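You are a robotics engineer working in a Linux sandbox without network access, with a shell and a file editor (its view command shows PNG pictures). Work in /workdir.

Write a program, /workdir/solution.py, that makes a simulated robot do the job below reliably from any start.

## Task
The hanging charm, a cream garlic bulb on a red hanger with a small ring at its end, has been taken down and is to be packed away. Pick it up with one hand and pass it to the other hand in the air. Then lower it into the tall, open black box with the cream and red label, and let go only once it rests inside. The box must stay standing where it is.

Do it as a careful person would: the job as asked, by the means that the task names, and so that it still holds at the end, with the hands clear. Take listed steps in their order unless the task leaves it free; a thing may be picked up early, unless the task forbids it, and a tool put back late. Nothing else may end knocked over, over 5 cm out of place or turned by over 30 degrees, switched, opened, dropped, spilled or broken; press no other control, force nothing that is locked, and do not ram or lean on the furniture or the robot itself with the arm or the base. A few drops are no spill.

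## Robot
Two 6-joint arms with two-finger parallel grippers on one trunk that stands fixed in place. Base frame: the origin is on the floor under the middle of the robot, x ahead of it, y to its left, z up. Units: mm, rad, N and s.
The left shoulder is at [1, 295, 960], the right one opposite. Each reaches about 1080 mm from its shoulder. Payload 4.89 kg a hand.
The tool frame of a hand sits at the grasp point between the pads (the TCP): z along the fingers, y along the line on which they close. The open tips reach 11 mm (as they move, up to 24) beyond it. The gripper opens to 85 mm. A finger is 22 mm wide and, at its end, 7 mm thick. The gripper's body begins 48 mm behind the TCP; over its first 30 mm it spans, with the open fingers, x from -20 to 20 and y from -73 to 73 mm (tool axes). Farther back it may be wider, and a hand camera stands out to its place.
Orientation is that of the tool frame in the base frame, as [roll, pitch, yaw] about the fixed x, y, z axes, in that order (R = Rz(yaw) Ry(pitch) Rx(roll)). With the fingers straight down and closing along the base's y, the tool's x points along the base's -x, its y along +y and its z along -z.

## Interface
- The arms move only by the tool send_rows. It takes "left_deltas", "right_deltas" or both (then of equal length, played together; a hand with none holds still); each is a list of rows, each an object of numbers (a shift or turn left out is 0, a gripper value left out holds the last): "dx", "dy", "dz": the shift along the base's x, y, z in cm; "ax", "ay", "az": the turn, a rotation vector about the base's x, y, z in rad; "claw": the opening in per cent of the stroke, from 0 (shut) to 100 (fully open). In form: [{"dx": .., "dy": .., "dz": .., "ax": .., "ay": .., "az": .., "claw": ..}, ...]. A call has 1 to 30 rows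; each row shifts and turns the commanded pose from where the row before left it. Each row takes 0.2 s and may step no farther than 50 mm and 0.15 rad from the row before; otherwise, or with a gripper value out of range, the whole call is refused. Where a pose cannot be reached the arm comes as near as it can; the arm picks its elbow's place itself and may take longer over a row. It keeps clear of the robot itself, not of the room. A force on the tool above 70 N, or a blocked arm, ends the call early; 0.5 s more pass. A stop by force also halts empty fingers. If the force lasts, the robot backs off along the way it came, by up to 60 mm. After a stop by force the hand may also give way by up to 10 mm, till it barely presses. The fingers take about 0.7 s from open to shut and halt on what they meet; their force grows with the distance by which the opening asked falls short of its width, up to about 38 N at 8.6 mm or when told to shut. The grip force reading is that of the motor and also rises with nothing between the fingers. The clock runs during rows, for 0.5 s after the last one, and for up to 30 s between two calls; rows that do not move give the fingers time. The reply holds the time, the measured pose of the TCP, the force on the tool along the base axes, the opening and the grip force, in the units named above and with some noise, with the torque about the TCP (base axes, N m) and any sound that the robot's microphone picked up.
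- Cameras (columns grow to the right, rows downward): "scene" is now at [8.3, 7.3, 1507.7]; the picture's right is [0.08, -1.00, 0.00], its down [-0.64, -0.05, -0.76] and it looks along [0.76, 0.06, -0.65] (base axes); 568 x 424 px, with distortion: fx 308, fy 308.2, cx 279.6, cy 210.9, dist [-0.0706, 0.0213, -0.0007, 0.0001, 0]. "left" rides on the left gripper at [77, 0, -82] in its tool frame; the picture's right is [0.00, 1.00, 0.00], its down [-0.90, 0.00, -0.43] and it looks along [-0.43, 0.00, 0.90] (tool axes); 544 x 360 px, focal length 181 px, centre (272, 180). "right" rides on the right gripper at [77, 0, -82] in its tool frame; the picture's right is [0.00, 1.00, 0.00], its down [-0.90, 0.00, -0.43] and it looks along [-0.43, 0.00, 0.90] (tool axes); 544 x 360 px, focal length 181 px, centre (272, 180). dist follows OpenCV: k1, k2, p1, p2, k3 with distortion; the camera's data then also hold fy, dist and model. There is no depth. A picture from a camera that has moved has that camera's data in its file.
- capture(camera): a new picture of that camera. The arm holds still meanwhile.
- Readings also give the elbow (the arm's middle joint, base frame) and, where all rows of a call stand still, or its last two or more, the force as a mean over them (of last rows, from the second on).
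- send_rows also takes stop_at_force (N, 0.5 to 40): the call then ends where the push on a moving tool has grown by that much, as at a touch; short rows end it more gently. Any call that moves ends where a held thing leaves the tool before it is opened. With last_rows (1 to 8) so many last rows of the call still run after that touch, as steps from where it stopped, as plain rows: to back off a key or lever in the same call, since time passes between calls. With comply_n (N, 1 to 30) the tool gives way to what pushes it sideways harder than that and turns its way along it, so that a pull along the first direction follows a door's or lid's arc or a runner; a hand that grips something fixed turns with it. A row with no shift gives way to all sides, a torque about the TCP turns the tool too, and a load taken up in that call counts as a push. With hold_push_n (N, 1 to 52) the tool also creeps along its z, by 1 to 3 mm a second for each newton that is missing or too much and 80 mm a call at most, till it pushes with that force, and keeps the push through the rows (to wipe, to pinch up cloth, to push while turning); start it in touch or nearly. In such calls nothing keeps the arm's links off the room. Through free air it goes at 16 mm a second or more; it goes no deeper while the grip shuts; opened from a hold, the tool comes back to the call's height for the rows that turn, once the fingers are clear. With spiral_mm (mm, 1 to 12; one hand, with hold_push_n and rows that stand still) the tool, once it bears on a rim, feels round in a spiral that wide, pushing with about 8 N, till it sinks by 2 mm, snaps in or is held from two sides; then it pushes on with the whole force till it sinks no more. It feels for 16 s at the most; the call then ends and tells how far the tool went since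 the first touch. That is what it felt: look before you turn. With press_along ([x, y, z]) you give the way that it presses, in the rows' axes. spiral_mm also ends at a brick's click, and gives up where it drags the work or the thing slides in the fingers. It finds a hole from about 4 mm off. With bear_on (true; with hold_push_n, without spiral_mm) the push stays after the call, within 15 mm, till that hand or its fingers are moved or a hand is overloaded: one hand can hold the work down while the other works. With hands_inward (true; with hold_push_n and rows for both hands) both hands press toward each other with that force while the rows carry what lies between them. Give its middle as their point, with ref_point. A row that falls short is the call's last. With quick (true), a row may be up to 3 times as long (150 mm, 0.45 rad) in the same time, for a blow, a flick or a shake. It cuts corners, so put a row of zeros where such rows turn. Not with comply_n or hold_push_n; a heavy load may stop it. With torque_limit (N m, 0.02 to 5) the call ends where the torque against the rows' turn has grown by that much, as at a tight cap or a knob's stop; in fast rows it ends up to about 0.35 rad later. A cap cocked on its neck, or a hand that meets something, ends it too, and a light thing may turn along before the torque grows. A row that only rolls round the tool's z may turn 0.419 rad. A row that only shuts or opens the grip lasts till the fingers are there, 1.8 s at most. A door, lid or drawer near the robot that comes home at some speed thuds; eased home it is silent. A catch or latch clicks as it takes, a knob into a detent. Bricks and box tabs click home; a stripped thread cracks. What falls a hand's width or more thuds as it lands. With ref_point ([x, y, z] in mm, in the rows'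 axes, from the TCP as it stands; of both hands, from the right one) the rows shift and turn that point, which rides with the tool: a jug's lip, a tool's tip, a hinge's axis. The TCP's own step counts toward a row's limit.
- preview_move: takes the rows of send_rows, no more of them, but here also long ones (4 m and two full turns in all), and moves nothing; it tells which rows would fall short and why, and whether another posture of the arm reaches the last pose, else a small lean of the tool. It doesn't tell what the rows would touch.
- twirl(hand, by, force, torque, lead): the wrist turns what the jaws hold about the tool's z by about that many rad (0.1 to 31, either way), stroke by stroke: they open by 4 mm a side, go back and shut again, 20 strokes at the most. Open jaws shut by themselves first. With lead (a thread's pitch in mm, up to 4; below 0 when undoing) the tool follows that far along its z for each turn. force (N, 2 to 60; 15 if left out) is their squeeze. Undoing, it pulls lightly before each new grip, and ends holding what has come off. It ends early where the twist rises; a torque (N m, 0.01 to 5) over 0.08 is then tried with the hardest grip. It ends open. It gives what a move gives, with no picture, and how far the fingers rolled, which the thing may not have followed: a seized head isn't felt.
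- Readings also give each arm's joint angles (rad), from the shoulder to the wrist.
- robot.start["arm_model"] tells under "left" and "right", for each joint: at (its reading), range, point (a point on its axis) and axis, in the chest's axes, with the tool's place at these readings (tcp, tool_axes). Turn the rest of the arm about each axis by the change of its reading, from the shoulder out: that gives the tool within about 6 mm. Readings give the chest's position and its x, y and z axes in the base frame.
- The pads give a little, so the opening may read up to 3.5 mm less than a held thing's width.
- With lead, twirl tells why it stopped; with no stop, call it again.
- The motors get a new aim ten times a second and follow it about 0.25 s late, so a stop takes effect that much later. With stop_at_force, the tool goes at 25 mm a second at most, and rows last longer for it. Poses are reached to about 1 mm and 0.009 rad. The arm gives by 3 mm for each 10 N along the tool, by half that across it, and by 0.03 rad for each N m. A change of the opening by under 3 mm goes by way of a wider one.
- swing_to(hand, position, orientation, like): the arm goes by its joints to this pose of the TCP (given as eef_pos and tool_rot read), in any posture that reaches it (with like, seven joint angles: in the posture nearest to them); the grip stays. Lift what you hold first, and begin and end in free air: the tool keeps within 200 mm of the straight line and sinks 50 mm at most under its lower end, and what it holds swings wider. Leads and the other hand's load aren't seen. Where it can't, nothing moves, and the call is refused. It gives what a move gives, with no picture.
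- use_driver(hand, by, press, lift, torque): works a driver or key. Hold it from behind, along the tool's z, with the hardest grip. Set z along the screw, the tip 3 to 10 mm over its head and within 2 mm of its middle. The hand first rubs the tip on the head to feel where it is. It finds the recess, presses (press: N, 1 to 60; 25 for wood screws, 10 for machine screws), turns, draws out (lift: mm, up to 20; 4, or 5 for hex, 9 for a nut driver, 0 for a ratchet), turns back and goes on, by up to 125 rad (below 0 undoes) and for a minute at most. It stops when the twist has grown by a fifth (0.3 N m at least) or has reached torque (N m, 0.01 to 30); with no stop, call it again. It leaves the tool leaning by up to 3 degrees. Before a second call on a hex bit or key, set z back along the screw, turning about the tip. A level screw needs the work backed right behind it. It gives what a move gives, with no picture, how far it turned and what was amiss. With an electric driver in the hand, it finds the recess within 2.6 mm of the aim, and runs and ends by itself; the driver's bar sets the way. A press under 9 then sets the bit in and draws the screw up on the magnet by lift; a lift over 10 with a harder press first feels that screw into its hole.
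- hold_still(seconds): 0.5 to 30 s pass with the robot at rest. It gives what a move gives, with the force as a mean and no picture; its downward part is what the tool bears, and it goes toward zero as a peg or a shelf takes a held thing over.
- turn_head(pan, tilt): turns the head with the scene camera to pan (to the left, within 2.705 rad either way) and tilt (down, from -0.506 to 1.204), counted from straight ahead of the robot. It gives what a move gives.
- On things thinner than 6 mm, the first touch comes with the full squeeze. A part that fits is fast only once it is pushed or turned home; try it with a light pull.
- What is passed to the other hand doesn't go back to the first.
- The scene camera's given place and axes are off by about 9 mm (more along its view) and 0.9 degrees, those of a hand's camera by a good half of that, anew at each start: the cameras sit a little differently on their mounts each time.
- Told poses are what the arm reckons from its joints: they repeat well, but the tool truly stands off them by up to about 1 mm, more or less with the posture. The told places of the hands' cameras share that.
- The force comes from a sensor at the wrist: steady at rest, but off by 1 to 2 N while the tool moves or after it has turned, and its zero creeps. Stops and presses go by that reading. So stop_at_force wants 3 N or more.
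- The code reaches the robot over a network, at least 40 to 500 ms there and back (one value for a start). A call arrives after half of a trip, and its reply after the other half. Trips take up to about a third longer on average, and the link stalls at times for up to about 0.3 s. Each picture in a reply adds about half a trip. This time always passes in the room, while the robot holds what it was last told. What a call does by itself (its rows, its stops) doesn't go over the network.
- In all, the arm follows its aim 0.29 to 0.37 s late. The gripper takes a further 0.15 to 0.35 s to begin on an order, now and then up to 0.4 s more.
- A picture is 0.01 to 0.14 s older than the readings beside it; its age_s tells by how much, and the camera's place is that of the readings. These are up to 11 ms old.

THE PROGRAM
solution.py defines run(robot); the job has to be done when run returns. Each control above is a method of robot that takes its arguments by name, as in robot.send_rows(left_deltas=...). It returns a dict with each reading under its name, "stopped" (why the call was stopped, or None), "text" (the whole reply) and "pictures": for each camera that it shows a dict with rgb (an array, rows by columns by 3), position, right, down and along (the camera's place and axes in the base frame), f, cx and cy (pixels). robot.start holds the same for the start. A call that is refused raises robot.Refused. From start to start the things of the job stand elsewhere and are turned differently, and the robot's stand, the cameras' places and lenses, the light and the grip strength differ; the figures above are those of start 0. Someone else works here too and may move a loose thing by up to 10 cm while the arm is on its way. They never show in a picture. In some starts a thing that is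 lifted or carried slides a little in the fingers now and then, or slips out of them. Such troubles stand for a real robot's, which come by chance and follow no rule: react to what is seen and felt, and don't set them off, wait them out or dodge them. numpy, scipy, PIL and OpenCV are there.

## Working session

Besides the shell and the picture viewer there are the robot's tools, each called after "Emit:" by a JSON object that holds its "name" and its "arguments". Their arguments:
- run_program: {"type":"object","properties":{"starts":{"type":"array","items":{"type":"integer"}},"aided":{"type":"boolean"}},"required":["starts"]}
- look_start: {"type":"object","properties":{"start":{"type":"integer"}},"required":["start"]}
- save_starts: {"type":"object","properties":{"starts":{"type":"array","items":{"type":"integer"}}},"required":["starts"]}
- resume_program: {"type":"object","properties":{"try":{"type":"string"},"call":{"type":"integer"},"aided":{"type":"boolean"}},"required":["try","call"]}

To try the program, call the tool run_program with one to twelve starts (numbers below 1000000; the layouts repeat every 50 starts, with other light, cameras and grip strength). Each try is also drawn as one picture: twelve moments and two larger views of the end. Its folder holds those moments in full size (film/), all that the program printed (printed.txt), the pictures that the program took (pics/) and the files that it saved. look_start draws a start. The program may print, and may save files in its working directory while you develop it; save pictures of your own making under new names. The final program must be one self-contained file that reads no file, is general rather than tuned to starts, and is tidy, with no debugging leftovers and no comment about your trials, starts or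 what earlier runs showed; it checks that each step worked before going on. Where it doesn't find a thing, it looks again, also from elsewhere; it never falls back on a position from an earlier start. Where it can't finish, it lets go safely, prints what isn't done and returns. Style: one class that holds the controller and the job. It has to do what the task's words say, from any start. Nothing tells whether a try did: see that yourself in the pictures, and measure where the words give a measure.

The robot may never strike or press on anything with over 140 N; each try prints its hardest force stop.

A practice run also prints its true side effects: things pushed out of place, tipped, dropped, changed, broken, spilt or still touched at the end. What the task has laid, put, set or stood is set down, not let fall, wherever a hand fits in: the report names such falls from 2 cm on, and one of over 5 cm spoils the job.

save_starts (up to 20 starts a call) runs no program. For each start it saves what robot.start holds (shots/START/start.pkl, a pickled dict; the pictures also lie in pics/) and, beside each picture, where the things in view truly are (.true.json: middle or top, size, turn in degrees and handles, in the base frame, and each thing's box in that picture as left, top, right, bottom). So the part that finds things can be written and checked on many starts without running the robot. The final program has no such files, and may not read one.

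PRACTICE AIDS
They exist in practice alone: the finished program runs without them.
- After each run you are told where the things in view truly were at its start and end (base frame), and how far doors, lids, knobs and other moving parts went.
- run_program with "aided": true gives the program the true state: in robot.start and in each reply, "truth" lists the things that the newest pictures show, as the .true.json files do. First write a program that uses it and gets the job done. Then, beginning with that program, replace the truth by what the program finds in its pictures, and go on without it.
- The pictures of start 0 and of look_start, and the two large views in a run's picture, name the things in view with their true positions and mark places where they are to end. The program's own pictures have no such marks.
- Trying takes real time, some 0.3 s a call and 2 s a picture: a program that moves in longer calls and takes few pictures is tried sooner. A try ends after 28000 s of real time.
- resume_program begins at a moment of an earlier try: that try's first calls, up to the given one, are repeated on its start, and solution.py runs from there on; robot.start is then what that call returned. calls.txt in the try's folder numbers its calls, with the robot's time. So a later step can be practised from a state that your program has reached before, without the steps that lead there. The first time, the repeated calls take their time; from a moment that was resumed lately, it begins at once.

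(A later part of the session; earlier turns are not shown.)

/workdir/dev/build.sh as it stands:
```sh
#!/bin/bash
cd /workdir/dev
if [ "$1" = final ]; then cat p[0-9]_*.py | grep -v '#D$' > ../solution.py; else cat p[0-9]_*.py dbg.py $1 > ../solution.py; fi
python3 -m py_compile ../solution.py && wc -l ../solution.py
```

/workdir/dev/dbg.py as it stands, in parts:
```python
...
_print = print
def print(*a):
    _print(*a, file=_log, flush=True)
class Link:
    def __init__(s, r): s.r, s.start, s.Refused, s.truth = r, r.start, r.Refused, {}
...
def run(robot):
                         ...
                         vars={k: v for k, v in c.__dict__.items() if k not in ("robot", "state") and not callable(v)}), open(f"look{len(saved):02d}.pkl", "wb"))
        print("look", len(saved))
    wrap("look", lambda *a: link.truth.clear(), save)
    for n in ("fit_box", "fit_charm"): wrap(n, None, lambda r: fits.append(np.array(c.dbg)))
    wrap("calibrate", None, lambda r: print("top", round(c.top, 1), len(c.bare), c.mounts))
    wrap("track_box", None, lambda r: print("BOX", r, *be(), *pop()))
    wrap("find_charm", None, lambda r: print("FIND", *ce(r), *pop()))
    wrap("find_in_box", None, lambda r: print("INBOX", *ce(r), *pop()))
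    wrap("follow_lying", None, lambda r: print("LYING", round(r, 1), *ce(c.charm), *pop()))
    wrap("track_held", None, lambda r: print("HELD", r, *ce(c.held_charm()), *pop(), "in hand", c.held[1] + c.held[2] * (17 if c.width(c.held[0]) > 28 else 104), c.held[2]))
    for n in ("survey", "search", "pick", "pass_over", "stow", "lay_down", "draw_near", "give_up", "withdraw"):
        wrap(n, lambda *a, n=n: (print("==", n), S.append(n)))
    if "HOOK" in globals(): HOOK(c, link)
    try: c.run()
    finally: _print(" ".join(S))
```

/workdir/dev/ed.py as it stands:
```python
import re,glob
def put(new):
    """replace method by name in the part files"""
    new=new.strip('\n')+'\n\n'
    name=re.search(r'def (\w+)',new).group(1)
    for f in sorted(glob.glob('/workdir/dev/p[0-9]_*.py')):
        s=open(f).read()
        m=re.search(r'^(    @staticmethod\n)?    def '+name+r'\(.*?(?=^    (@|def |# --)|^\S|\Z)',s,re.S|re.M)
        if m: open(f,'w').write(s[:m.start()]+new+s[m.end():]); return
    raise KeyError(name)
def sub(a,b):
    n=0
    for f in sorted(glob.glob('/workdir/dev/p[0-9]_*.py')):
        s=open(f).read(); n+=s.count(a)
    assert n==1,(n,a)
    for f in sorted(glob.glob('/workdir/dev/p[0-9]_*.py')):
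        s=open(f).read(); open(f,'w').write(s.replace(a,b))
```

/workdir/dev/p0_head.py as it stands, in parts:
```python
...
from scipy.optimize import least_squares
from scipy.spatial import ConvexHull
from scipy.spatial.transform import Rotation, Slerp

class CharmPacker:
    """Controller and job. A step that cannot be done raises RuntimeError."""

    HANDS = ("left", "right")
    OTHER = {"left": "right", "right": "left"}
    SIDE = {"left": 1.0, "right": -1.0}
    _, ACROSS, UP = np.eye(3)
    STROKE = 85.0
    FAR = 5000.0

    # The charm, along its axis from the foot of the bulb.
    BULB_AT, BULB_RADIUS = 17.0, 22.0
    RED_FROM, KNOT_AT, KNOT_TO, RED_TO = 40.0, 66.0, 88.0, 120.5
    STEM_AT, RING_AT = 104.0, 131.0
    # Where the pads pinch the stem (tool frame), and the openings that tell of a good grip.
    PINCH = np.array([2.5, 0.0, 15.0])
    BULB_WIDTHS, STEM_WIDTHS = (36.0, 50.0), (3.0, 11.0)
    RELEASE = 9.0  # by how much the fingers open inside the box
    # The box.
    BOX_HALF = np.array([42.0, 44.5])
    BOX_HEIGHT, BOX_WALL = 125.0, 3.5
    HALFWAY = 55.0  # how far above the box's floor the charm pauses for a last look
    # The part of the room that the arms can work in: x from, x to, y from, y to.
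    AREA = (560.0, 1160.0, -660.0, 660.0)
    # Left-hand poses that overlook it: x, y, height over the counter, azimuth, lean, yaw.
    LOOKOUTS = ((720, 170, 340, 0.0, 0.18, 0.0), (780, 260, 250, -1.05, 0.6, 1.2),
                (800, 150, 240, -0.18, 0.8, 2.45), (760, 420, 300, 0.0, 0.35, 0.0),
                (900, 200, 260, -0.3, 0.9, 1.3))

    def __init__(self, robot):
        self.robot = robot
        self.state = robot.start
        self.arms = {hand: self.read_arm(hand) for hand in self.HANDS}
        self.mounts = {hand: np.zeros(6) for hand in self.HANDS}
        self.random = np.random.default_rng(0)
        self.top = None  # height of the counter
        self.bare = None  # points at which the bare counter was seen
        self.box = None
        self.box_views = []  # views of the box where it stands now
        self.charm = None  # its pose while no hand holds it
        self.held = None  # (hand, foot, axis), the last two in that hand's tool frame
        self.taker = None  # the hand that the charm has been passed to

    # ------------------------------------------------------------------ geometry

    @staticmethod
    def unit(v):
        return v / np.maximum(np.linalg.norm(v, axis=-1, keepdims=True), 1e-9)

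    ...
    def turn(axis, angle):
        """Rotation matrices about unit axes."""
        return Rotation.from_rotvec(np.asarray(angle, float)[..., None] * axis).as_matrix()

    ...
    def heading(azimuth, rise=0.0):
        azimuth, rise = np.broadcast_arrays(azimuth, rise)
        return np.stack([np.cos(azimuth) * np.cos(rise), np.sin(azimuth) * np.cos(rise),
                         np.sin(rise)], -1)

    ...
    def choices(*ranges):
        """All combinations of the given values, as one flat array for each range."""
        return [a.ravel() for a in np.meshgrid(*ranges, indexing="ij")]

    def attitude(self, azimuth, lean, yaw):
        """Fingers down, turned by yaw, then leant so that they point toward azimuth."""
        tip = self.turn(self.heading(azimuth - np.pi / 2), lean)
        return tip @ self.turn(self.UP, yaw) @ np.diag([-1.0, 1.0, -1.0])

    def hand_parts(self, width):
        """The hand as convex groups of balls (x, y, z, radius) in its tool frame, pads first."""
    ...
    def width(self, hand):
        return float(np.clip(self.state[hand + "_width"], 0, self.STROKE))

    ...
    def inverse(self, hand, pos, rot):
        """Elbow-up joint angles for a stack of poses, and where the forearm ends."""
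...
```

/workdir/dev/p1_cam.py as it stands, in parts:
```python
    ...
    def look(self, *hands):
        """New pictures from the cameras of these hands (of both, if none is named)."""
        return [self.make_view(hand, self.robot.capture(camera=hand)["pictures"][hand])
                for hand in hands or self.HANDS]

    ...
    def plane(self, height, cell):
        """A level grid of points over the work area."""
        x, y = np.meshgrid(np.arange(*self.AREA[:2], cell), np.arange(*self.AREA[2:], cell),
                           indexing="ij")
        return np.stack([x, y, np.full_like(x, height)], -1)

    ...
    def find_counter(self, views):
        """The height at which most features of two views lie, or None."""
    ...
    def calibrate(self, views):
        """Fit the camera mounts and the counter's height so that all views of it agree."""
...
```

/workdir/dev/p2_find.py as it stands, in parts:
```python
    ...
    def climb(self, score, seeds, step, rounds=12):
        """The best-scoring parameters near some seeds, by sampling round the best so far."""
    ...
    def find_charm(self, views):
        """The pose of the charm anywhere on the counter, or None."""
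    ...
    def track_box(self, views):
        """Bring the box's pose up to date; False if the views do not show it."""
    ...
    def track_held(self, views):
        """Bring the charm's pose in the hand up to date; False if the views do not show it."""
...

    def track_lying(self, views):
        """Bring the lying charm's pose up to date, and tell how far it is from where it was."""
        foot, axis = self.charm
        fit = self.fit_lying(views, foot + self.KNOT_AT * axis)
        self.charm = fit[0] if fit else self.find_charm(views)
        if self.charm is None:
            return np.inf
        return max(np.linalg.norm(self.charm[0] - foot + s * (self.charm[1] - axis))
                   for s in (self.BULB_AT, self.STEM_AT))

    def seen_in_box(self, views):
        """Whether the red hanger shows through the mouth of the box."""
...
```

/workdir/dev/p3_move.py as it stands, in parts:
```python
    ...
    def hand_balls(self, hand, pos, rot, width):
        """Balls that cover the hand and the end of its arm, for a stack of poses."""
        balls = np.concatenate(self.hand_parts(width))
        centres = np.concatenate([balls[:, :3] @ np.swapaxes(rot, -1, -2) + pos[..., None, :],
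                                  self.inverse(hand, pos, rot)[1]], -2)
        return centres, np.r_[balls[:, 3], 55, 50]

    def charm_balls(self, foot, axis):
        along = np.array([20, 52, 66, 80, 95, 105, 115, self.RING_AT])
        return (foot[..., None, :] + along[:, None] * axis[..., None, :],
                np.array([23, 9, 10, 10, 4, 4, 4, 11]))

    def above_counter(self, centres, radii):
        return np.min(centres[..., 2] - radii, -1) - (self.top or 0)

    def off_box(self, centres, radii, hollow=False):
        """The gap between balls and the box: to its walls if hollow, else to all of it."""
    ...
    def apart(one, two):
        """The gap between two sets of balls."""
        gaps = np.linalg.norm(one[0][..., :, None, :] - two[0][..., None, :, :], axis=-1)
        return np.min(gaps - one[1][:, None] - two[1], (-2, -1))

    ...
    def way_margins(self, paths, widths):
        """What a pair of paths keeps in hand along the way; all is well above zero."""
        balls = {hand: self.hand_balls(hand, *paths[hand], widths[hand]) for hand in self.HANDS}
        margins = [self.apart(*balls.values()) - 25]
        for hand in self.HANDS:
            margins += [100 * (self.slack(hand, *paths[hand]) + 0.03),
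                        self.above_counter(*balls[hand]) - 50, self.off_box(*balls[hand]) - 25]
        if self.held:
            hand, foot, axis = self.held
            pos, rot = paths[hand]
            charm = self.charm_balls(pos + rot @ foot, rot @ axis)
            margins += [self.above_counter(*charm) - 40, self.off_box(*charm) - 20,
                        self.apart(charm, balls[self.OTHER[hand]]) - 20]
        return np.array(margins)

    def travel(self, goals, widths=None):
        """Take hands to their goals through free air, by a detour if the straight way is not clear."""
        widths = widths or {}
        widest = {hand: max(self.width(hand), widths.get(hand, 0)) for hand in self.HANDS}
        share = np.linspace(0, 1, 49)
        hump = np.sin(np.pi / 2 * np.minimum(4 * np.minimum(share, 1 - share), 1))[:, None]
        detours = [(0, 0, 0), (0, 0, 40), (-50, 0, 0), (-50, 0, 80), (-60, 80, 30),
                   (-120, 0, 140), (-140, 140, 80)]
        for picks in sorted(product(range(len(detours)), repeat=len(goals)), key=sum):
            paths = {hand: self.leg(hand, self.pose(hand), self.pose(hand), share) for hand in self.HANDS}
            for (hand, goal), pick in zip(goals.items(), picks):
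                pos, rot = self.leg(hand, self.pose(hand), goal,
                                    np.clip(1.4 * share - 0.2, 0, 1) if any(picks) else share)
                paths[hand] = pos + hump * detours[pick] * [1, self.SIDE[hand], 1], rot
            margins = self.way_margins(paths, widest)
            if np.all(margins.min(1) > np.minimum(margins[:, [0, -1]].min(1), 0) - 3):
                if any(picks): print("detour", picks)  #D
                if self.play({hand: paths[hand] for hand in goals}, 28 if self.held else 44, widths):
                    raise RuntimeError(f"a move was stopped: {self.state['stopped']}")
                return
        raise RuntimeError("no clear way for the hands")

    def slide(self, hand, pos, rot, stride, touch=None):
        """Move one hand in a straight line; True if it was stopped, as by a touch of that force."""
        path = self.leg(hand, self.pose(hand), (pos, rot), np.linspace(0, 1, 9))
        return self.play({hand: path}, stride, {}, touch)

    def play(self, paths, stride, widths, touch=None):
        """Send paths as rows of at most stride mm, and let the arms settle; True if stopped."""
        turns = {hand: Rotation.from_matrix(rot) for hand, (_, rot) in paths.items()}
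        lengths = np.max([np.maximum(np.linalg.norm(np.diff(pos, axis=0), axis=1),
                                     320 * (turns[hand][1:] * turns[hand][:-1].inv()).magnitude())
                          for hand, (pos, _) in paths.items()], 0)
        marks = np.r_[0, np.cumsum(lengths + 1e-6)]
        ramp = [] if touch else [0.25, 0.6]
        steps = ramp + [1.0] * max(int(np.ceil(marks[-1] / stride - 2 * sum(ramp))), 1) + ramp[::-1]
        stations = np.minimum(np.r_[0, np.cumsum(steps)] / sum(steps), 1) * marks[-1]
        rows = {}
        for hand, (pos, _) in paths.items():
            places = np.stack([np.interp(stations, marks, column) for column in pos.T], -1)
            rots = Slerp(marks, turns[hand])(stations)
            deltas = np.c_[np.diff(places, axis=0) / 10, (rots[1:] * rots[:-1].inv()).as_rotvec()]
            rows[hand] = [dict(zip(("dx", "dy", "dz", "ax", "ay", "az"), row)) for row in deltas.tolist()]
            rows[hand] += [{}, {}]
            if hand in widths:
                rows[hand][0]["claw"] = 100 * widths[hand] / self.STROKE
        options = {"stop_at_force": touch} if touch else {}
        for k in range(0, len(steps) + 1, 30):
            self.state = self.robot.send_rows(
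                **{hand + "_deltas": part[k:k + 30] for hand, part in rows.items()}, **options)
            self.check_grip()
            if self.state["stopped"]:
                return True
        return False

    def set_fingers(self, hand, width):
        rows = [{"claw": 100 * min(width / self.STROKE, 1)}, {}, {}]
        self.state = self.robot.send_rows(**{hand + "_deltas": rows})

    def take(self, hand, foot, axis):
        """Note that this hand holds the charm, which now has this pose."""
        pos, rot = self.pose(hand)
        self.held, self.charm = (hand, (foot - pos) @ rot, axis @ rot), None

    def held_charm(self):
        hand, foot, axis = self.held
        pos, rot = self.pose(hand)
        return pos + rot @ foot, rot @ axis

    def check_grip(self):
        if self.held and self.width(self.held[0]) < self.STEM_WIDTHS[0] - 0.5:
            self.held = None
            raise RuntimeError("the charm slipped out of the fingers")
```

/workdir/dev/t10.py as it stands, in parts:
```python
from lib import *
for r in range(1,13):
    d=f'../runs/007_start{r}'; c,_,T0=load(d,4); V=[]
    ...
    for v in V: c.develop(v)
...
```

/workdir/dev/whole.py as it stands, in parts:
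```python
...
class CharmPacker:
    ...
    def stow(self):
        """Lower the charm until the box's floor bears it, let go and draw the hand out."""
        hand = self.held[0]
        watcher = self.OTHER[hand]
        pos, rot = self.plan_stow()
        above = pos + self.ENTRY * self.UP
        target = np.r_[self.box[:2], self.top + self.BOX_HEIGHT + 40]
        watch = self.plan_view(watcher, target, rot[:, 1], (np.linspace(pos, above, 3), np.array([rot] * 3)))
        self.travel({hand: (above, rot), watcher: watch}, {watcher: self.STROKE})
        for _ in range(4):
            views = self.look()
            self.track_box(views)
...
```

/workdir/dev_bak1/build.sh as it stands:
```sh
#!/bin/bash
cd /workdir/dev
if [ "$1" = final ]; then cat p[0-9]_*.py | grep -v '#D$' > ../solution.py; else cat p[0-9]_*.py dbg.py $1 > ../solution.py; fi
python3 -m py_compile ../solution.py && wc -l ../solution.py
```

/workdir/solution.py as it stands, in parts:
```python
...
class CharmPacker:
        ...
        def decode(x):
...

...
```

```bash
cd /workdir/dev && cat > p4_plan.py <<'E'
    # ------------------------------------------------------------------ planning

    def strain(self, hand, pos, rot):
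        """A cost that grows as poses near the edge of what the arm can do; infinite beyond it."""
        slack = self.slack(hand, pos, rot)
        return np.where(slack > 0, (np.maximum(0.45 - slack, 0) / 0.25) ** 2, np.inf)

    def effort(self, hand, pos, rot):
        """How far the joints have to turn from where they are."""
        now = self.inverse(hand, *self.pose(hand))[0]
        return np.linalg.norm(self.inverse(hand, pos, rot)[0] - now, axis=-1)

    @staticmethod
    def ranked(cost, limit=3000):
        """Indices of the cheapest candidates, without the impossible ones."""
        return np.argsort(cost)[:min(limit, np.isfinite(cost).sum())]

    def frame_along(self, axis, roll):
        """Frames with x along an axis and, before they are rolled about it, z downward."""
        side = self.unit(np.cross(axis, self.UP + [1e-3, 0, 0]))
        return self.turn(axis, roll) @ np.stack([axis, side, np.cross(axis, side)], -1)

    def bulb_grip(self, foot, axis, roll, pitch=0.55, skew=0.0, flip=0.0):
        """Tool poses with the pads on the lying bulb, the fingers pitched toward the ring."""
        rot = self.turn(self.UP, skew) @ self.frame_along(self.unit(axis * [1, 1, 0]), roll)
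        rot = rot @ self.turn(self.ACROSS, pitch) @ self.turn(self.UP, flip)
        return foot + self.BULB_AT * axis - 10 * rot[..., 2], rot

    def stem_grip(self, foot, axis, roll, slant=0.8, flip=0.0):
        """Tool poses with the pads on the stem, the fingers slanting toward the bulb."""
        rot = self.frame_along(axis, roll) @ self.turn(self.ACROSS, -slant)
        return foot + self.STEM_AT * axis - rot @ self.PINCH, rot @ self.turn(self.UP, flip)

    def stand_off(self, foot, axis, roll):
        """Where the second hand waits for the pass, with a view of the stem from the side."""
        return self.drawn_back(*self.stem_grip(foot, axis, roll, 0.45), 60)

    def drawn_back(self, pos, rot, back, up=0.0):
        return pos - back * rot[..., 2] + up * self.UP, rot

    def hover(self, pos, rot):
        """Where a hand waits before it goes down to a grip on the counter."""
        return self.drawn_back(pos, rot, 55, 25)

    def carrying(self, bulbs, frames):
        """Tool poses that put the held bulb at these points, its axis along each frame's x."""
        _, foot, axis = self.held
        side = self.unit(np.cross(self.UP, axis))
        rot = frames @ np.array([axis, side, np.cross(axis, side)])
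        return bulbs - rot @ (foot + self.BULB_AT * axis), rot

    def bulb_height(self, axis):
        """How high the middle of the bulb is over the surface that it rests on."""
        level = np.hypot(axis[..., 0], axis[..., 1])
        return np.hypot(self.BULB_AT * axis[..., 2], self.BULB_RADIUS * level)

    def open_spots(self):
        """Points of the counter, each with a cost for being near its edge, clutter or the box."""
        spots = self.plane(self.top, 40.0).reshape(-1, 3)
        edges = ConvexHull(self.bare[:, :2]).equations
        inland = -np.max(spots[:, :2] @ edges[:, :2].T + edges[:, 2], 1)
        to_box = np.linalg.norm(spots[:, :2] - self.box[:2], axis=1)
        to_hand = np.linalg.norm((spots - self.pose(self.held[0])[0])[:, :2], axis=1)
        return spots, ((to_hand + 0.5 * to_box) / 150 + self.cluttered(spots)
                       + (np.maximum(135 - inland, 0) / 35) ** 2
                       + (np.maximum(200 - to_box, 0) / 50) ** 2)

    def cluttered(self, points):
        """A cost for points that are far from anywhere the counter was seen to be bare."""
        return (np.maximum(KDTree(self.bare[:, :2]).query(points[:, :2])[0] - 40, 0) / 15) ** 2

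    def plan_pick(self):
        """The hand, its pose and the part of the charm for the best grip on the counter.

        Once the charm has been passed, only the second hand takes it, and by the stem if it can.
        """
        plans = []
        roll, pitch, skew, flip = self.choices(
            np.arange(-0.45, 0.46, 0.075), np.arange(-0.96, 1.0, 0.12), np.arange(-0.6, 0.61, 0.15),
            [0, np.pi])
        grips = self.bulb_grip(*self.charm, roll, pitch, skew, flip)
        cost = ((skew / 0.25) ** 2 + (roll / 0.3) ** 2
                + np.where((pitch < 0) | (flip > 0), 12 + pitch ** 2, ((pitch - 0.55) / 0.4) ** 2))
        for hand in [self.taker] if self.taker else self.HANDS:
            plans += self.best_grip(hand, "bulb", *grips, cost)
        if self.taker:
            roll, slant, flip = self.choices(np.arange(-0.3, 0.31, 0.075), [0.6, 0.7, 0.8], [0, np.pi])
            cost = (roll / 0.12) ** 2 + ((slant - 0.8) / 0.1) ** 2 - 15
            plans += self.best_grip(self.taker, "stem", *self.stem_grip(*self.charm, roll, slant, flip), cost)
        if not plans:
            raise RuntimeError("the charm lies where no grip reaches it")
        print("pick plans", [(round(p[0], 1), *p[1:3]) for p in plans])  #D
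        return min(plans, key=lambda plan: plan[0])[1:]

    def best_grip(self, hand, part, pos, rot, cost):
        """Of some grips, raised as the counter demands, a list of the best that is reached and clear."""
        _, narrowest, _, opening = self.GRIPS[part]
        balls = np.concatenate(self.hand_parts(narrowest) + self.hand_parts(opening))
        lowest = pos[:, 2] + np.min(rot[:, 2] @ balls[:, :3].T - balls[:, 3], 1) - self.top
        lift = np.maximum((3.0 if part == "bulb" else 0.0) - lowest, 0)
        pos = pos + lift[:, None] * self.UP
        way = np.linspace(pos, self.hover(pos, rot)[0], 3), np.array([rot] * 3)
        cost = cost + np.where(lift < 9, lift / 4, np.inf) + self.strain(hand, *way).max(0)
        best = self.ranked(cost)
        for group in np.array_split(best, 10) if len(best) > 100 else [best]:
            gap = self.off_box(*self.hand_balls(hand, way[0][:, group], way[1][:, group], opening)).min(0)
            total = cost[group] + np.where(gap > 6, np.maximum(25 - gap, 0) / 8, np.inf)
            for k in self.ranked(total, 1):
                return [(total[k], hand, part, (pos[group[k]], rot[group[k]]))]
        return []

    def plan_pass(self):
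        """The first hand's pose for the pass and the second's roll about the charm, or None."""
        giver, _, axis = self.held
        taker = self.OTHER[giver]
        if axis[0] < 0.3:  # the hanger is not on the camera's side
            return None
        spots, spot_cost = self.open_spots()
        spot, height, azimuth, rise, roll = self.choices(
            self.ranked(spot_cost, 24), [110, 150, 190], -self.SIDE[giver] * np.arange(0.8, 2.4, 0.25),
            np.arange(0, 0.8, 0.25), np.arange(-1.2, 1.21, 0.3))
        pos, rot = self.carrying(spots[spot] + height[:, None] * self.UP,
                                 self.frame_along(self.heading(azimuth, rise), roll))
        cost = spot_cost[spot] + height / 60 + self.strain(giver, pos, rot) + self.effort(giver, pos, rot)
        give, roll = self.choices(self.ranked(cost, 5000), np.arange(-1.5, 1.51, 0.25))
        pos, rot = pos[give], rot[give]
        grip = self.stem_grip(*self.held_charm(pos, rot), roll)
        cost = cost[give] + 2 * self.strain(taker, *grip) + 2 * grip[1][:, 2, 2]
        return next((((pos[k], rot[k]), roll[k]) for k in self.ranked(cost)
                     if self.pass_is_clear((pos[k], rot[k]), roll[k], 30)), None)

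    def pass_is_clear(self, give, roll, margin):
        """Whether all is clear of the room and the hands of each other, in the pass and drawn back."""
        giver, charm, balls = self.held[0], self.held_charm(*give), []
        ways = ((giver, "bulb", give, self.drawn_back(*give, 60)),
                (self.OTHER[giver], "stem", self.stem_grip(*charm, roll), self.stand_off(*charm, roll)))
        for hand, part, *poses in ways:
            way = [np.array(stack) for stack in zip(*poses)]
            centres, radii = self.hand_balls(hand, *way, self.GRIPS[part][3])
            gap = min(self.off_box(centres, radii).min(), self.above_counter(centres, radii).min() - 25)
            if gap < margin or self.slack(hand, *way).min() < 0:
                return False
            balls.append((centres[0], radii))
        return self.apart(*balls) > 0.7 * margin and self.off_box(*self.charm_balls(*charm)) > margin

    def plan_stow(self, near=None):
        """The tool pose that stands the held charm on the box's floor with most room, or None.

        With near, the pose is kept close to that earlier one.
        """
        hand = self.held[0]
        opening = self.width(hand) + self.RELEASE

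        def poses(x):
            tilt = Rotation.from_rotvec(x[:, :3] * [1, 1, 0]).as_matrix()
            frames = tilt @ self.turn(self.UP, x[:, 2]) @ self.turn(self.ACROSS, -np.pi / 2)
            height = self.top + self.BOX_WALL + self.bulb_height(frames[..., 0])
            return self.carrying(np.c_[self.box[:2] + x[:, 3:], height], frames)

        def margins(pos, rot):
            fingers = self.off_box(*self.hand_balls(hand, pos - 2 * self.UP, rot, opening), hollow=True)
            charm = self.off_box(*self.charm_balls(*self.held_charm(pos, rot)), hollow=True)
            slack = [self.slack(hand, pos + up * self.UP, rot) for up in (0, self.HALFWAY + 25)]
            return np.minimum(fingers, charm + 1), np.minimum(*slack)

        def score(x):
            pos, rot = poses(x)
            room, slack = margins(pos, rot)
            if near is None:
                detour = 0.3 * self.effort(hand, pos, rot)
            else:
                detour = 12 * np.linalg.norm(rot - near[1], axis=(1, 2))
            return room - detour - (np.maximum(0.25 - slack, 0) / 0.1) ** 2 - 20 * (slack < 0)

        seeds = self.random.uniform(-1, 1, (4000, 5)) * [0.4, 0.4, np.pi, 12, 12]
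        pos, rot = poses(self.climb(score, seeds, [0.06, 0.06, 0.1, 3, 3], 14)[0][None])
        room, slack = margins(pos[0], rot[0])
        print("stow plan", round(room, 1), round(slack, 2), np.degrees(np.arccos([(rot[0] @ self.held[2])[2], -rot[0, 2, 2]])))  #D
        return (pos[0], rot[0]) if room > 1.5 and slack > 0 else None

    def plan_entry(self, rot):
        """The tool pose with the bulb over the box's mouth, leant outward if the reach needs it."""
        hand, foot, axis = self.held
        bulb = np.r_[self.box[:2], self.top + self.BOX_HEIGHT + 45]
        outward = self.unit((bulb - self.arms[hand]["points"][0]) * [1, 1, 0])
        rot = self.turn(np.cross(outward, self.UP), np.arange(0, 0.5, 0.04)) @ rot
        pos = bulb - rot @ (foot + self.BULB_AT * axis)
        best = np.argmax(np.minimum(self.slack(hand, pos, rot), 0.12))
        return pos[best], rot[best]

    def plan_lay(self):
        """A tool pose that lays the held charm on the open counter, well turned for the next grip."""
        hand = self.held[0]
        spots, spot_cost = self.open_spots()
        spot, azimuth, rise, roll = self.choices(
            self.ranked(spot_cost, 80), np.arange(0, 6.2, 0.26), [-0.1, 0.1, 0.3, 0.6],
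            np.arange(-0.6, 0.61, 0.15))
        axes = self.heading(azimuth, rise)
        bulbs = spots[spot] + self.bulb_height(axes)[:, None] * self.UP
        feet = bulbs - self.BULB_AT * axes
        pos, rot = self.carrying(bulbs, self.frame_along(axes, roll))
        grip = self.stem_grip(feet, axes, 0.0, flip=np.pi) if self.taker else self.bulb_grip(feet, axes, 0.0)
        cost = (spot_cost[spot] + self.cluttered(feet + self.RING_AT * axes) + 30 * rise + 3 * np.abs(roll)
                + self.strain(hand, pos, rot) + self.strain(hand, *self.hover(pos, rot))
                + 0.3 * self.effort(hand, pos, rot) + 3 * np.minimum(self.strain(hand, *self.hover(*grip)), 9))
        for k in self.ranked(cost):
            way = np.array([pos[k], self.hover(pos[k], rot[k])[0], grip[0][k]]), np.array([rot[k], rot[k], grip[1][k]])
            balls = self.hand_balls(hand, *way, self.width(hand) + 2 * self.RELEASE)
            gap = min(self.off_box(*balls).min(), self.off_box(*self.charm_balls(feet[k], axes[k])))
            if gap > 30 and self.above_counter(*balls)[0] > 1.5:
                return pos[k], rot[k]
        raise RuntimeError("no place was found to lay the charm down")

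    def plan_view(self, hand, target, sight, busy):
        """A pose from which a hand's camera sees a point, if it can along the line of sight.

        It keeps clear of the poses, busy, that the other hand is to take.
        """
        azimuth, rise, distance, roll = self.choices(
            np.arange(-2.4, 2.41, 0.2), [-0.3, -0.5, -0.7, -1.0, -1.3], [200, 250, 300, 380],
            np.arange(0, 6.2, 0.4))
        line = self.heading(azimuth, rise)
        rot = self.frame_along(line, roll) @ self.turn(self.ACROSS, np.pi / 2 + 0.15)
        pos = target - distance[:, None] * line - rot @ self.CAMERA
        cost = (self.strain(hand, pos, rot) + 0.5 * self.effort(hand, pos, rot)
                + np.abs(distance - 250) / 100 - 6 * np.abs(line @ sight))
        other = self.hand_balls(self.OTHER[hand], *map(np.array, zip(*busy)), self.STROKE)
        for k in self.ranked(cost):
            balls = self.hand_balls(hand, pos[k], rot[k], self.STROKE)
            if (self.above_counter(*balls) > 110 and self.off_box(*balls) > 60
                    and self.apart(balls, other).min() > 40):
                return pos[k], rot[k]
        return self.lookout(hand, 3)

    def lookout(self, hand, k):
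        """One of the poses from which a hand's camera overlooks the counter."""
        x, y, z, azimuth, lean, yaw = self.LOOKOUTS[k]
        side = self.SIDE[hand]
        height = self.pose(hand)[0][2].clip(1250, 1280) if self.top is None else self.top + z
        return np.array([x, side * y, height]), self.attitude(side * azimuth, lean, side * yaw)

E
cat > p5_job.py <<'E'
    # ------------------------------------------------------------------ the job

    def overlook(self, k):
        self.travel({hand: self.lookout(hand, k) for hand in self.HANDS})
        return self.look()

    def look_into_box(self):
        hand = "left" if self.box[1] > 0 else "right"
        aside = self.lookout(self.OTHER[hand], 3)
        mouth = np.r_[self.box[:2], self.top + self.BOX_HEIGHT]
        self.travel({hand: self.plan_view(hand, mouth, self.UP, [aside]), self.OTHER[hand]: aside})
        return self.look()

    def survey(self):
        """Measure the counter and the cameras, and look for the box and the charm."""
        views = []
        for k in range(3):
            views += self.overlook(k)
            self.top = self.top or self.find_counter(views[-2:])
        if self.top is None:
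            raise RuntimeError("the counter was not found")
        self.calibrate(views)
        if self.track_box(views):
            self.charm = self.find_charm(views)

    def search(self):
        """Look from one place after another until the charm is seen, in the box or on the counter."""
        def spotted(views):
            if self.track_box(views):
                self.packed = self.seen_in_box(views)
                self.charm = None if self.packed else self.find_charm(views)
            return self.packed or self.charm

        views = self.look()
        for k in range(len(self.LOOKOUTS)):
            views = views[-2:] + self.overlook(k)
            if spotted(views):
                return
            if k == 0 and self.box is not None and spotted(views[-2:] + self.look_into_box()):
                return
        raise RuntimeError(f"the {'box' if self.box is None else 'charm'} was not found")

    def pick(self):
        """Take the charm off the counter, making sure on the way that it still lies there."""
        hand, part, (pos, rot) = self.plan_pick()
        watcher, (along, _, _, opening) = self.OTHER[hand], self.GRIPS[part]
        (foot, axis), hover = self.charm, self.hover(pos, rot)
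        sight = np.cross(axis, self.UP)
        watch = self.plan_view(watcher, foot + self.KNOT_AT * axis, sight / 2, [(pos, rot), hover])
        self.travel({hand: hover, watcher: watch}, {hand: opening, watcher: self.STROKE})
        views, box = self.look(), self.box
        self.track_box(views)
        if self.track_lying(views) > 8 or np.linalg.norm((self.box - box)[:2]) > 8:
            raise RuntimeError("something has been moved")
        pos = pos + self.charm[0] - foot + along * (self.charm[1] - axis)
        self.way_back = hand, hover, opening
        if part == "stem":  # it lies so low that the fingertips have to feel for the counter
            self.touch_down(hand, pos, rot)
            self.slide(hand, self.pose(hand)[0] + 0.8 * self.UP, rot, 5)
        elif self.slide(hand, pos, rot, 5, touch=6):
            raise RuntimeError("the fingers met something on the way down")
        if self.track_lying(self.look()) > 6:
            raise RuntimeError("the charm is no longer between the fingers")
        self.grasp(hand, part, self.charm)
        self.back_off()

    def pass_over(self, give, roll):
        """The free hand takes the stem in the air; only then does the other let go of the bulb."""
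        giver = self.held[0]
        taker, opening = self.OTHER[giver], self.GRIPS["stem"][3]
        wait = self.stand_off(*self.held_charm(*give), roll)
        self.travel({giver: give, taker: wait}, {taker: opening})
        self.way_back = taker, wait, opening
        for farthest in (90, 15, 15, 0):
            if not self.track_held(self.look()):
                raise RuntimeError("the charm was not seen in the hand")
            charm = self.held_charm(*self.pose(giver))
            pos, rot = self.stem_grip(*charm, roll)
            distance = np.linalg.norm(pos - self.pose(taker)[0])
            if distance < 3:
                break
            if distance > farthest or not self.pass_is_clear(self.pose(giver), roll, 10):
                raise RuntimeError("the charm has shifted in the hand")
            if self.slide(taker, pos, rot, 5, touch=7):
                raise RuntimeError("the second hand met something on its way to the stem")
        self.grasp(taker, "stem", charm)
        self.way_back = giver, self.drawn_back(*give, 60), self.GRIPS["bulb"][3]
        self.taker = taker
        self.back_off()

    def stow(self, pos, rot):
        """Lower the charm until the box's floor bears it, let go and draw the hand out."""
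        hand = self.held[0]
        watcher, entry = self.OTHER[hand], self.plan_entry(rot)
        mouth = np.r_[self.box[:2], self.top + self.BOX_HEIGHT + 15]
        watch = self.plan_view(watcher, mouth, rot[:, 1], [entry, (pos, rot), self.drawn_back(pos, rot, 90)])
        self.travel({hand: entry, watcher: watch}, {watcher: self.STROKE})
        pos, rot = self.check_stow(pos, rot, 20)
        entry = self.plan_entry(rot)
        self.way_back = hand, entry, self.width(hand)
        if (self.slide(hand, *entry, 10)
                or self.slide(hand, pos + self.HALFWAY * self.UP, rot, 5, touch=4)):
            raise RuntimeError("the charm met something on its way into the box")
        pos, rot = self.check_stow(pos, rot, 10)
        self.touch_down(hand, pos, rot)
        self.let_go(self.drawn_back(*self.pose(hand), 90))
        self.set_in = True

    def check_stow(self, pos, rot, leeway):
        """Look at the box and the charm again, and correct the stowing pose by at most leeway."""
        views = self.look()
        if not self.track_box(views):
            self.box_views = []
            raise RuntimeError("the box was not seen under the hand")
        if not self.track_held(views):
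            raise RuntimeError("the charm was not seen in the hand")
        plan = self.plan_stow((pos, rot))
        if plan is None or max(np.linalg.norm(plan[0] - pos), 50 * np.linalg.norm(plan[1] - rot)) > leeway:
            raise RuntimeError("the charm is not lined up with the box")
        return plan

    def lay_down(self):
        """Put the charm back on the counter, to take it afresh or to leave it safe."""
        hand = self.held[0]
        pos, rot = self.plan_lay()
        hover = self.hover(pos, rot)
        watch = self.plan_view(self.OTHER[hand], pos, np.zeros(3), [(pos, rot), hover])
        self.travel({hand: hover, self.OTHER[hand]: watch})
        self.way_back = hand, hover, self.width(hand)
        self.touch_down(hand, pos, rot, 20)
        foot, axis = self.held_charm(*self.pose(hand))
        self.let_go(hover, 2 * self.RELEASE)
        self.charm = foot, self.heading(np.arctan2(axis[1], axis[0]), -0.13)

    def advance(self, setbacks):
        """Do the next step. A charm that is held in a way that leads nowhere is laid down again."""
        if self.bare is None:
            self.survey()
        elif not self.held and self.charm is None:
            self.search()
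        elif not self.held:
            self.set_in = False
            self.pick()
        elif not self.box_views and setbacks < 3:
            if not any(self.track_box(self.overlook(k)) for k in range(len(self.LOOKOUTS))):
                raise RuntimeError("the box was not found")
        else:
            plan = setbacks < 3 and (self.plan_stow() if self.taker else self.plan_pass())
            if not plan:
                self.lay_down()
            elif self.taker:
                self.stow(*plan)
            else:
                self.pass_over(*plan)

    def give_up(self):
        """Leave the charm on something firm and the hands clear of it."""
        def lower_here():
            hand = self.held[0]
            pos, rot = self.pose(hand)
            self.slide(hand, np.r_[pos[:2], self.top], rot, 3, touch=4)
            self.let_go((pos, rot))

        for step in (self.back_off, self.lay_down, self.back_off, lower_here):
            try:
                if self.held or step == self.back_off:
                    step()
            except (RuntimeError, self.robot.Refused) as trouble:
                print(f"Setback: {trouble}")

    def run(self):
        setbacks = 0
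        for _ in range(30):
            try:
                self.back_off()
                self.advance(setbacks)
                setbacks = 0
            except (RuntimeError, self.robot.Refused) as trouble:
                print(f"Setback: {trouble}")
                setbacks += 1
            if self.packed or setbacks > 5:
                break
        if not self.packed:
            self.give_up()
            print("Not done: the charm is not in the box"
                  + ("." if self.taker else ", and was not passed to the other hand."))
        elif not self.set_in:
            print("Not done as asked: the charm is in the box, but it slipped in before it was set down.")
        else:
            print("Done: the charm was passed to the other hand and stands in the box.")


def run(robot):
    CharmPacker(robot).run()
E
cat > e1.py <<'E'
from ed import *
import re
s=open('p2_find.py').read()
sub("from scipy.spatial import ConvexHull\n","from scipy.spatial import ConvexHull, KDTree\n")
sub("""    # Where the pads pinch the stem (tool frame), and the openings that tell of a good grip.
    PINCH = np.array([2.5, 0.0, 15.0])
    BULB_WIDTHS, STEM_WIDTHS = (36.0, 50.0), (3.0, 11.0)
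""","""    # Grips: the place on the axis, the least and most width when held, the opening beforehand.
    GRIPS = {"bulb": (BULB_AT, 36.0, 50.0, 66.0), "stem": (STEM_AT, 3.0, 11.0, 34.0)}
    PINCH = np.array([2.5, 0.0, 15.0])  # where the pads hold the stem, in the tool frame
""")
sub("""    STROKE = 85.0
""","""    STROKE = 85.0
    CAMERA = np.array([77.0, 0.0, -82.0])
""")
sub("""(780, 260, 250, -1.05, 0.6, 1.2),
                (800, 150, 240, -0.18, 0.8, 2.45),""","""(800, 150, 240, -0.18, 0.8, 2.45),
                (780, 260, 250, -1.05, 0.6, 1.2),""")
sub("""has been passed to
""","""has been passed to
        self.way_back = None  # (hand, pose, opening) for a hand that has gone in close
        self.set_in = False  # the charm was let go resting on the box's floor
        self.packed = False  # it has been seen inside the box
""")
sub("charm = self.charm_balls(pos + rot @ foot, rot @ axis)","charm = self.charm_balls(*self.held_charm(*paths[hand]))")
sub("""            hand, foot, axis = self.held
            pos, rot = paths[hand]
""","""            hand = self.held[0]
""")
sub("""            self.state = self.robot.send_rows(
                **{hand + "_deltas": part[k:k + 30] for hand, part in rows.items()}, **options)
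            self.check_grip()
            if self.state["stopped"]:
                return True
        return False
""","""            if self.send({hand: part[k:k + 30] for hand, part in rows.items()}, **options):
                return True
        if any(np.linalg.norm(self.pose(hand)[0] - pos[-1]) > 8 for hand, (pos, _) in paths.items()):
            raise RuntimeError("an arm fell short of its goal")
        return False

    def send(self, rows, **options):
        """Send each hand's rows and see that the charm is still held; True if they were stopped."""
        before = self.held and self.width(self.held[0])
        self.state = self.robot.send_rows(**{hand + "_deltas": rows[hand] for hand in rows}, **options)
        stopped = bool(self.state["stopped"])
        if self.held and self.width(self.held[0]) < max(before - 1.5, 1.5):
            self.state = self.robot.hold_still(seconds=1.0)
            if self.width(self.held[0]) < 1.5:
                self.held = None
                raise RuntimeError("the charm slipped out of the fingers")
        return stopped
""")
sub('''raise RuntimeError(f"a move was stopped: {self.state['stopped']}")''','''raise RuntimeError("a move was stopped on its way")''')
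put('''
    def set_fingers(self, hand, width):
        self.send({hand: [{"claw": 100 * min(width / self.STROKE, 1)}, {}, {}]})

    def touch_down(self, hand, pos, rot, leeway=7.0):
        """Lower a hand until it feels firm ground, which has to be within leeway of this pose."""
        touched = (self.slide(hand, pos + (leeway + 3) * self.UP, rot, 5, touch=4)
                   or self.slide(hand, pos - (leeway + 3) * self.UP, rot, 1, touch=3))
        print("touch", touched, self.pose(hand)[0] - pos, self.state[hand + "_wrist_force"])  #D
        if not touched or self.pose(hand)[0][2] > pos[2] + leeway:
            raise RuntimeError("the hand did not feel the ground where it should be")

    def grasp(self, hand, part, charm):
        """Shut a hand on a part of the charm, and see by the width that it has got it."""
        _, narrowest, widest, _ = self.GRIPS[part]
        self.set_fingers(hand, 0)
        if not narrowest < self.width(hand) < widest:
            raise RuntimeError(f"the {hand} hand missed the {part}")
        self.take(hand, *charm)

    def let_go(self, retreat, play=RELEASE):
        hand, self.held = self.held[0], None
        self.way_back = hand, retreat, self.width(hand) + play
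        self.back_off()

    def back_off(self):
        """Draw out the hand that has gone in close, opened unless it carries the charm."""
        if self.way_back:
            hand, pose, opening = self.way_back
            if not (self.held and self.held[0] == hand) and self.width(hand) < opening - 3:
                self.set_fingers(hand, opening)
            self.way_back = None
            self.slide(hand, *pose, 10)
''')
put('''
    def held_charm(self, pos, rot):
        """The held charm's poses for these poses of the hand."""
        return pos + rot @ self.held[1], rot @ self.held[2]
''')
s=open('p3_move.py').read(); open('p3_move.py','w').write(s[:s.index('    def check_grip')])
s=open('dbg.py').read()
s=s.replace('follow_lying','track_lying').replace('c.held_charm()','c.held_charm(*c.pose(c.held[0]))').replace('def print(*a):\n','def print(*a):\n    if str(a[0]).startswith(("Done","Not done")): _print(*a)\n')
open('dbg.py','w').write(s)
E
python3 e1.py; python3 t10.py; ./build.sh
```

```text
red in box 3.558050196155164
red in box 556.4256495608772
1 [-1.2   0.22  2.9 ] [0.55 0.81 6.  ] [0.05 0.15 2.08] [0.04 0.61 1.  ] [0.55 0.8  2.  ] [0.23 0.25 1.46] [0.05 0.58 1.  ]
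     [0.39 4.2 ] [0.04 3.  ] [0.01 1.47] [0.39 4.2 ] [0.33 1.5 ] [0.09 1.3 ] [0.02 1.22] [0.34 1.5 ]
red in box 0
red in box 444.6245630566332
2 [-0.32  1.25  0.66] [0.61 0.81 5.67] [-0.01  0.36  1.06] [0.06 0.53 1.  ] [0.55 0.84 2.  ] [0.06 0.49 1.5 ] [0.07 0.56 1.  ]
     [0.38 5.16] [0.04 2.28] [0.07 2.28] [0.38 5.16] [0.32 1.42] [0.08 0.83] [0.06 0.97] [0.32 1.42]
red in box 0
red in box 542.7033846060231
3 [ 0.22  2.16 -0.61] [0.69 0.79 5.44] [0.09 0.27 2.31] [0.1  0.44 1.  ] [0.66 0.73 2.  ] [0.19 0.07 1.82] [0.1  0.43 1.  ]
     [0.39 5.38] [0.07 3.2 ] [0.09 0.84] [0.39 5.27] [0.38 1.42] [0.07 0.94] [0.08 0.78] [0.38 1.42]
red in box 0
4 [0.68 1.9  1.07] [0.53 0.67 5.08] [0.04 0.32 2.72] [0.07 0.22 1.  ] [0.54 0.81 2.  ] [0.1  0.39 2.  ] [0.04 0.55 1.  ]
     [0.39 5.7 ] [0.05 3.77] [0.08 0.98] [0.39 5.7 ] [0.36 1.12] [0.11 1.17] [0.06 0.88] [0.36 1.12]
red in box 5.897586303562759
5 [-0.64  0.97 -0.98] [0.67 0.77 6.  ] [0.07 0.06 1.67] [0.04 0.62 1.  ] [0.58 0.73 2.  ] [0.22 0.09 1.44] [0.08 0.1  1.22]
     [0.36 5.58] [0.06 3.33] [0.02 2.38] [0.36 5.58] [0.13 0.67] [0.12 0.75] [0.22 0.44] [0.23 0.44]
red in box 0
red in box 433.7470912214774
6 [-1.48  0.96  0.2 ] [0.54 0.79 6.  ] [0.05 0.2  2.28] [-0.02  0.4   1.  ] [0.55 0.76 2.  ] [0.12 0.18 1.33] [0.11 0.51 1.  ]
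     [0.35 4.19] [0.04 3.89] [0.11 0.7 ] [0.35 4.19] [0.34 1.5 ] [0.09 0.92] [0.14 0.81] [0.34 1.5 ]
red in box 0
7 [-0.28  1.12 -1.09] [0.48 0.78 6.  ] [0.1  0.13 2.06] [0.16 0.31 1.  ] [0.48 0.71 2.  ] [0.06 0.25 1.22] [0.2  0.28 1.  ]
     [0.33 2.58] [0.04 2.91] [0.08 0.73] [0.33 2.58] [0.16 0.61] [0.1  1.69] [0.11 0.28] [0. 0.]
red in box 1.797647600812206
8 [-0.82  0.52  2.94] [0.56 0.75 6.  ] [0.09 0.13 5.39] [0.1  0.13 4.75] [0.5  0.75 2.  ] [0.25 0.15 1.96] [0.14 0.24 2.  ]
     [0.35 5.34] [0.08 0.91] [0.05 2.56] [0.35 5.34] [0.27 1.33] [0.01 0.77] [0.07 1.12] [0.32 1.12]
red in box 0
red in box 300.70968925134855
9 [-0.97  1.27  0.71] [0.7  0.67 6.  ] [0.12 0.3  2.53] [0.21 0.27 1.  ] [0.64 0.83 2.  ] [0.12 0.41 2.  ] [0.13 0.09 1.28]
     [0.34 4.36] [0.05 3.06] [0.1  0.75] [0.34 4.36] [0.26 1.5 ] [0.11 1.58] [0.12 0.94] [0.26 1.5 ]
red in box 0
red in box 425.69479596858
10 [0.03 0.91 0.45] [0.57 0.73 6.  ] [0.12 0.36 1.  ] [0.08 0.38 1.19] [0.54 0.63 2.  ] [0.12 0.36 1.  ] [0.09 0.35 1.67]
     [0.38 4.42] [0.05 3.81] [0.09 0.84] [0.38 4.42] [0.36 1.38] [0.1  0.78] [0.09 0.97] [0.36 1.38]
red in box 0
11 [-0.82  1.11  0.35] [0.6  0.83 6.  ] [0.19 0.32 1.  ] [0.13 0.13 2.06] [0.54 0.81 2.  ] [0.19 0.32 1.  ] [0.13 0.39 1.39]
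     [0.34 3.55] [0.05 3.8 ] [0.1  0.83] [0.34 3.55] [0.44 0.91] [0.08 1.61] [0.04 1.72] [0.44 0.91]
red in box 0
red in box 547.4707134106721
12 [-1.93  0.81  0.56] [0.66 0.81 6.  ] [0.1  0.32 2.  ] [0.01 0.17 1.  ] [0.62 0.82 2.  ] [0.14 0.37 1.5 ] [0.13 0.15 2.  ]
     [0.35 3.98] [0.06 3.22] [0.04 2.33] [0.35 3.98] [0.38 1.22] [0.12 0.44] [0.09 0.55] [0.38 1.22]
1195 ../solution.py  File "/workdir/dev/e1.py", line 43
    """Send each hand's rows and see that the charm is still held; True if they were stopped."""
                     ^
SyntaxError: unterminated string literal (detected at line 43)
```

```bash
cd /workdir/dev && python3 - <<'E'
s=open('e1.py').read()
s=s.replace('''        """Send each hand's rows and see that the charm is still held; True if they were stopped."""''','''        \\"\\"\\"Send each hand's rows and see that the charm is still held; True if they were stopped.\\"\\"\\"''')
s+='''
sub("return area > 30","return area > 60")
sub("""        return (decode(best), total) if seen.sum() > 0.35 and hanger @ seen > 0.3 * seen.sum() else None""",
"""        fits = min(hanger @ seen / 0.3, (hanger + 0.5 * bulb) @ seen / 0.5) > seen.sum() > 0.35
        return (decode(best), total) if fits else None""")
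'''
open('e1.py','w').write(s)
E
python3 e1.py && ./build.sh; python3 -m pyflakes ../solution.py 2>&1 | head
```

```text
1234 ../solution.py
python3.13: No module named pyflakes
```

Emit:
{"name": "run_program", "arguments": {"starts": [54,55,57,58], "aided": true}}

```text
start 54: the program ran to its end; ended at 120 s after 43 calls; force stops 0; side effects: none; picture: runs/008_start54/film.png
truly, at the start (base frame, mm): garlic charm middle [880.0, 146.0, 955.0], turned -167.0 degrees; recipe box middle [879.0, 2.0, 1002.0], turned 64.0 degrees
truly, at the end (base frame, mm): garlic charm middle [890.0, 4.0, 1014.0], turned -155.0 degrees; recipe box middle [879.0, 2.0, 1002.0], turned 64.0 degrees
truly, parts that move: utensil drawer slides from 0 (shut) to 360 (open) mm: 0 at the start, 0 to 0 on the way, 0 at the end; kitchen scale tare button slides from 0 (shut) to 2 (open) mm: -0 at the start, -0 to -0 on the way, -0 at the end
Done: the charm was passed to the other hand and stands in the box.
survey pick pass_over stow search

start 55: the program ran to its end; ended at 99 s after 42 calls; force stops 0; side effects: none; picture: runs/008_start55/film.png
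truly, at the start (base frame, mm): garlic charm middle [880.0, 46.0, 955.0], turned -167.0 degrees; recipe box middle [907.0, -120.0, 1002.0], turned -2.0 degrees
truly, at the end (base frame, mm): garlic charm middle [911.0, -120.0, 1014.0], turned 174.0 degrees; recipe box middle [907.0, -120.0, 1002.0], turned -2.0 degrees
truly, parts that move: kitchen scale tare button slides from 0 (shut) to 2 (open) mm: -0 at the start, -0 to -0 on the way, -0 at the end; utensil drawer slides from 0 (shut) to 360 (open) mm: 0 at the start, 0 to 0 on the way, 0 at the end
Done: the charm was passed to the other hand and stands in the box.
survey pick pass_over stow search

start 57: the program ran to its end; ended at 79 s after 32 calls; force stops 0; side effects: garlic charm was dropped, not set down; picture: runs/008_start57/film.png
truly, at the start (base frame, mm): garlic charm middle [880.0, 46.0, 955.0], turned -167.0 degrees; recipe box middle [805.0, -362.0, 1002.0], turned -113.0 degrees
truly, at the end (base frame, mm): garlic charm middle [805.0, -340.0, 1012.0], turned 77.0 degrees; recipe box middle [805.0, -362.0, 1002.0], turned -113.0 degrees; potato masher middle [1090.0, -170.0, 970.0], turned -86.0 degrees
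truly, parts that move: kitchen scale tare button slides from 0 (shut) to 2 (open) mm: -0 at the start, -0 to -0 on the way, -0 at the end; utensil drawer slides from 0 (shut) to 360 (open) mm: 0 at the start, 0 to 0 on the way, 0 at the end
Not done: the charm is not in the box.
survey pick pass_over stow !an arm fell short of its goal@62 stow !an arm fell short of its goal@63 stow !an arm fell short of its goal@65 lay_down !no place was found to lay the charm down@65 lay_down !no place was found to lay the charm down@65 lay_down !no place was found to lay the charm down@65 give_up lay_down !no place was found to lay the charm down@65

start 58: the program ran to its end; ended at 97 s after 43 calls; force stops 0; side effects: none; picture: runs/008_start58/film.png
truly, at the start (base frame, mm): garlic charm middle [930.0, 146.0, 955.0], turned -167.0 degrees; recipe box middle [840.0, -82.0, 1002.0], turned 165.0 degrees
truly, at the end (base frame, mm): garlic charm middle [844.0, -73.0, 1014.0], turned -171.0 degrees; recipe box middle [840.0, -82.0, 1002.0], turned 165.0 degrees
truly, parts that move: kitchen scale tare button slides from 0 (shut) to 2 (open) mm: -0 at the start, -0 to -0 on the way, -0 at the end; utensil drawer slides from 0 (shut) to 360 (open) mm: 0 at the start, 0 to 0 on the way, 0 at the end
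Done: the charm was passed to the other hand and stands in the box.
survey pick pass_over stow search
```

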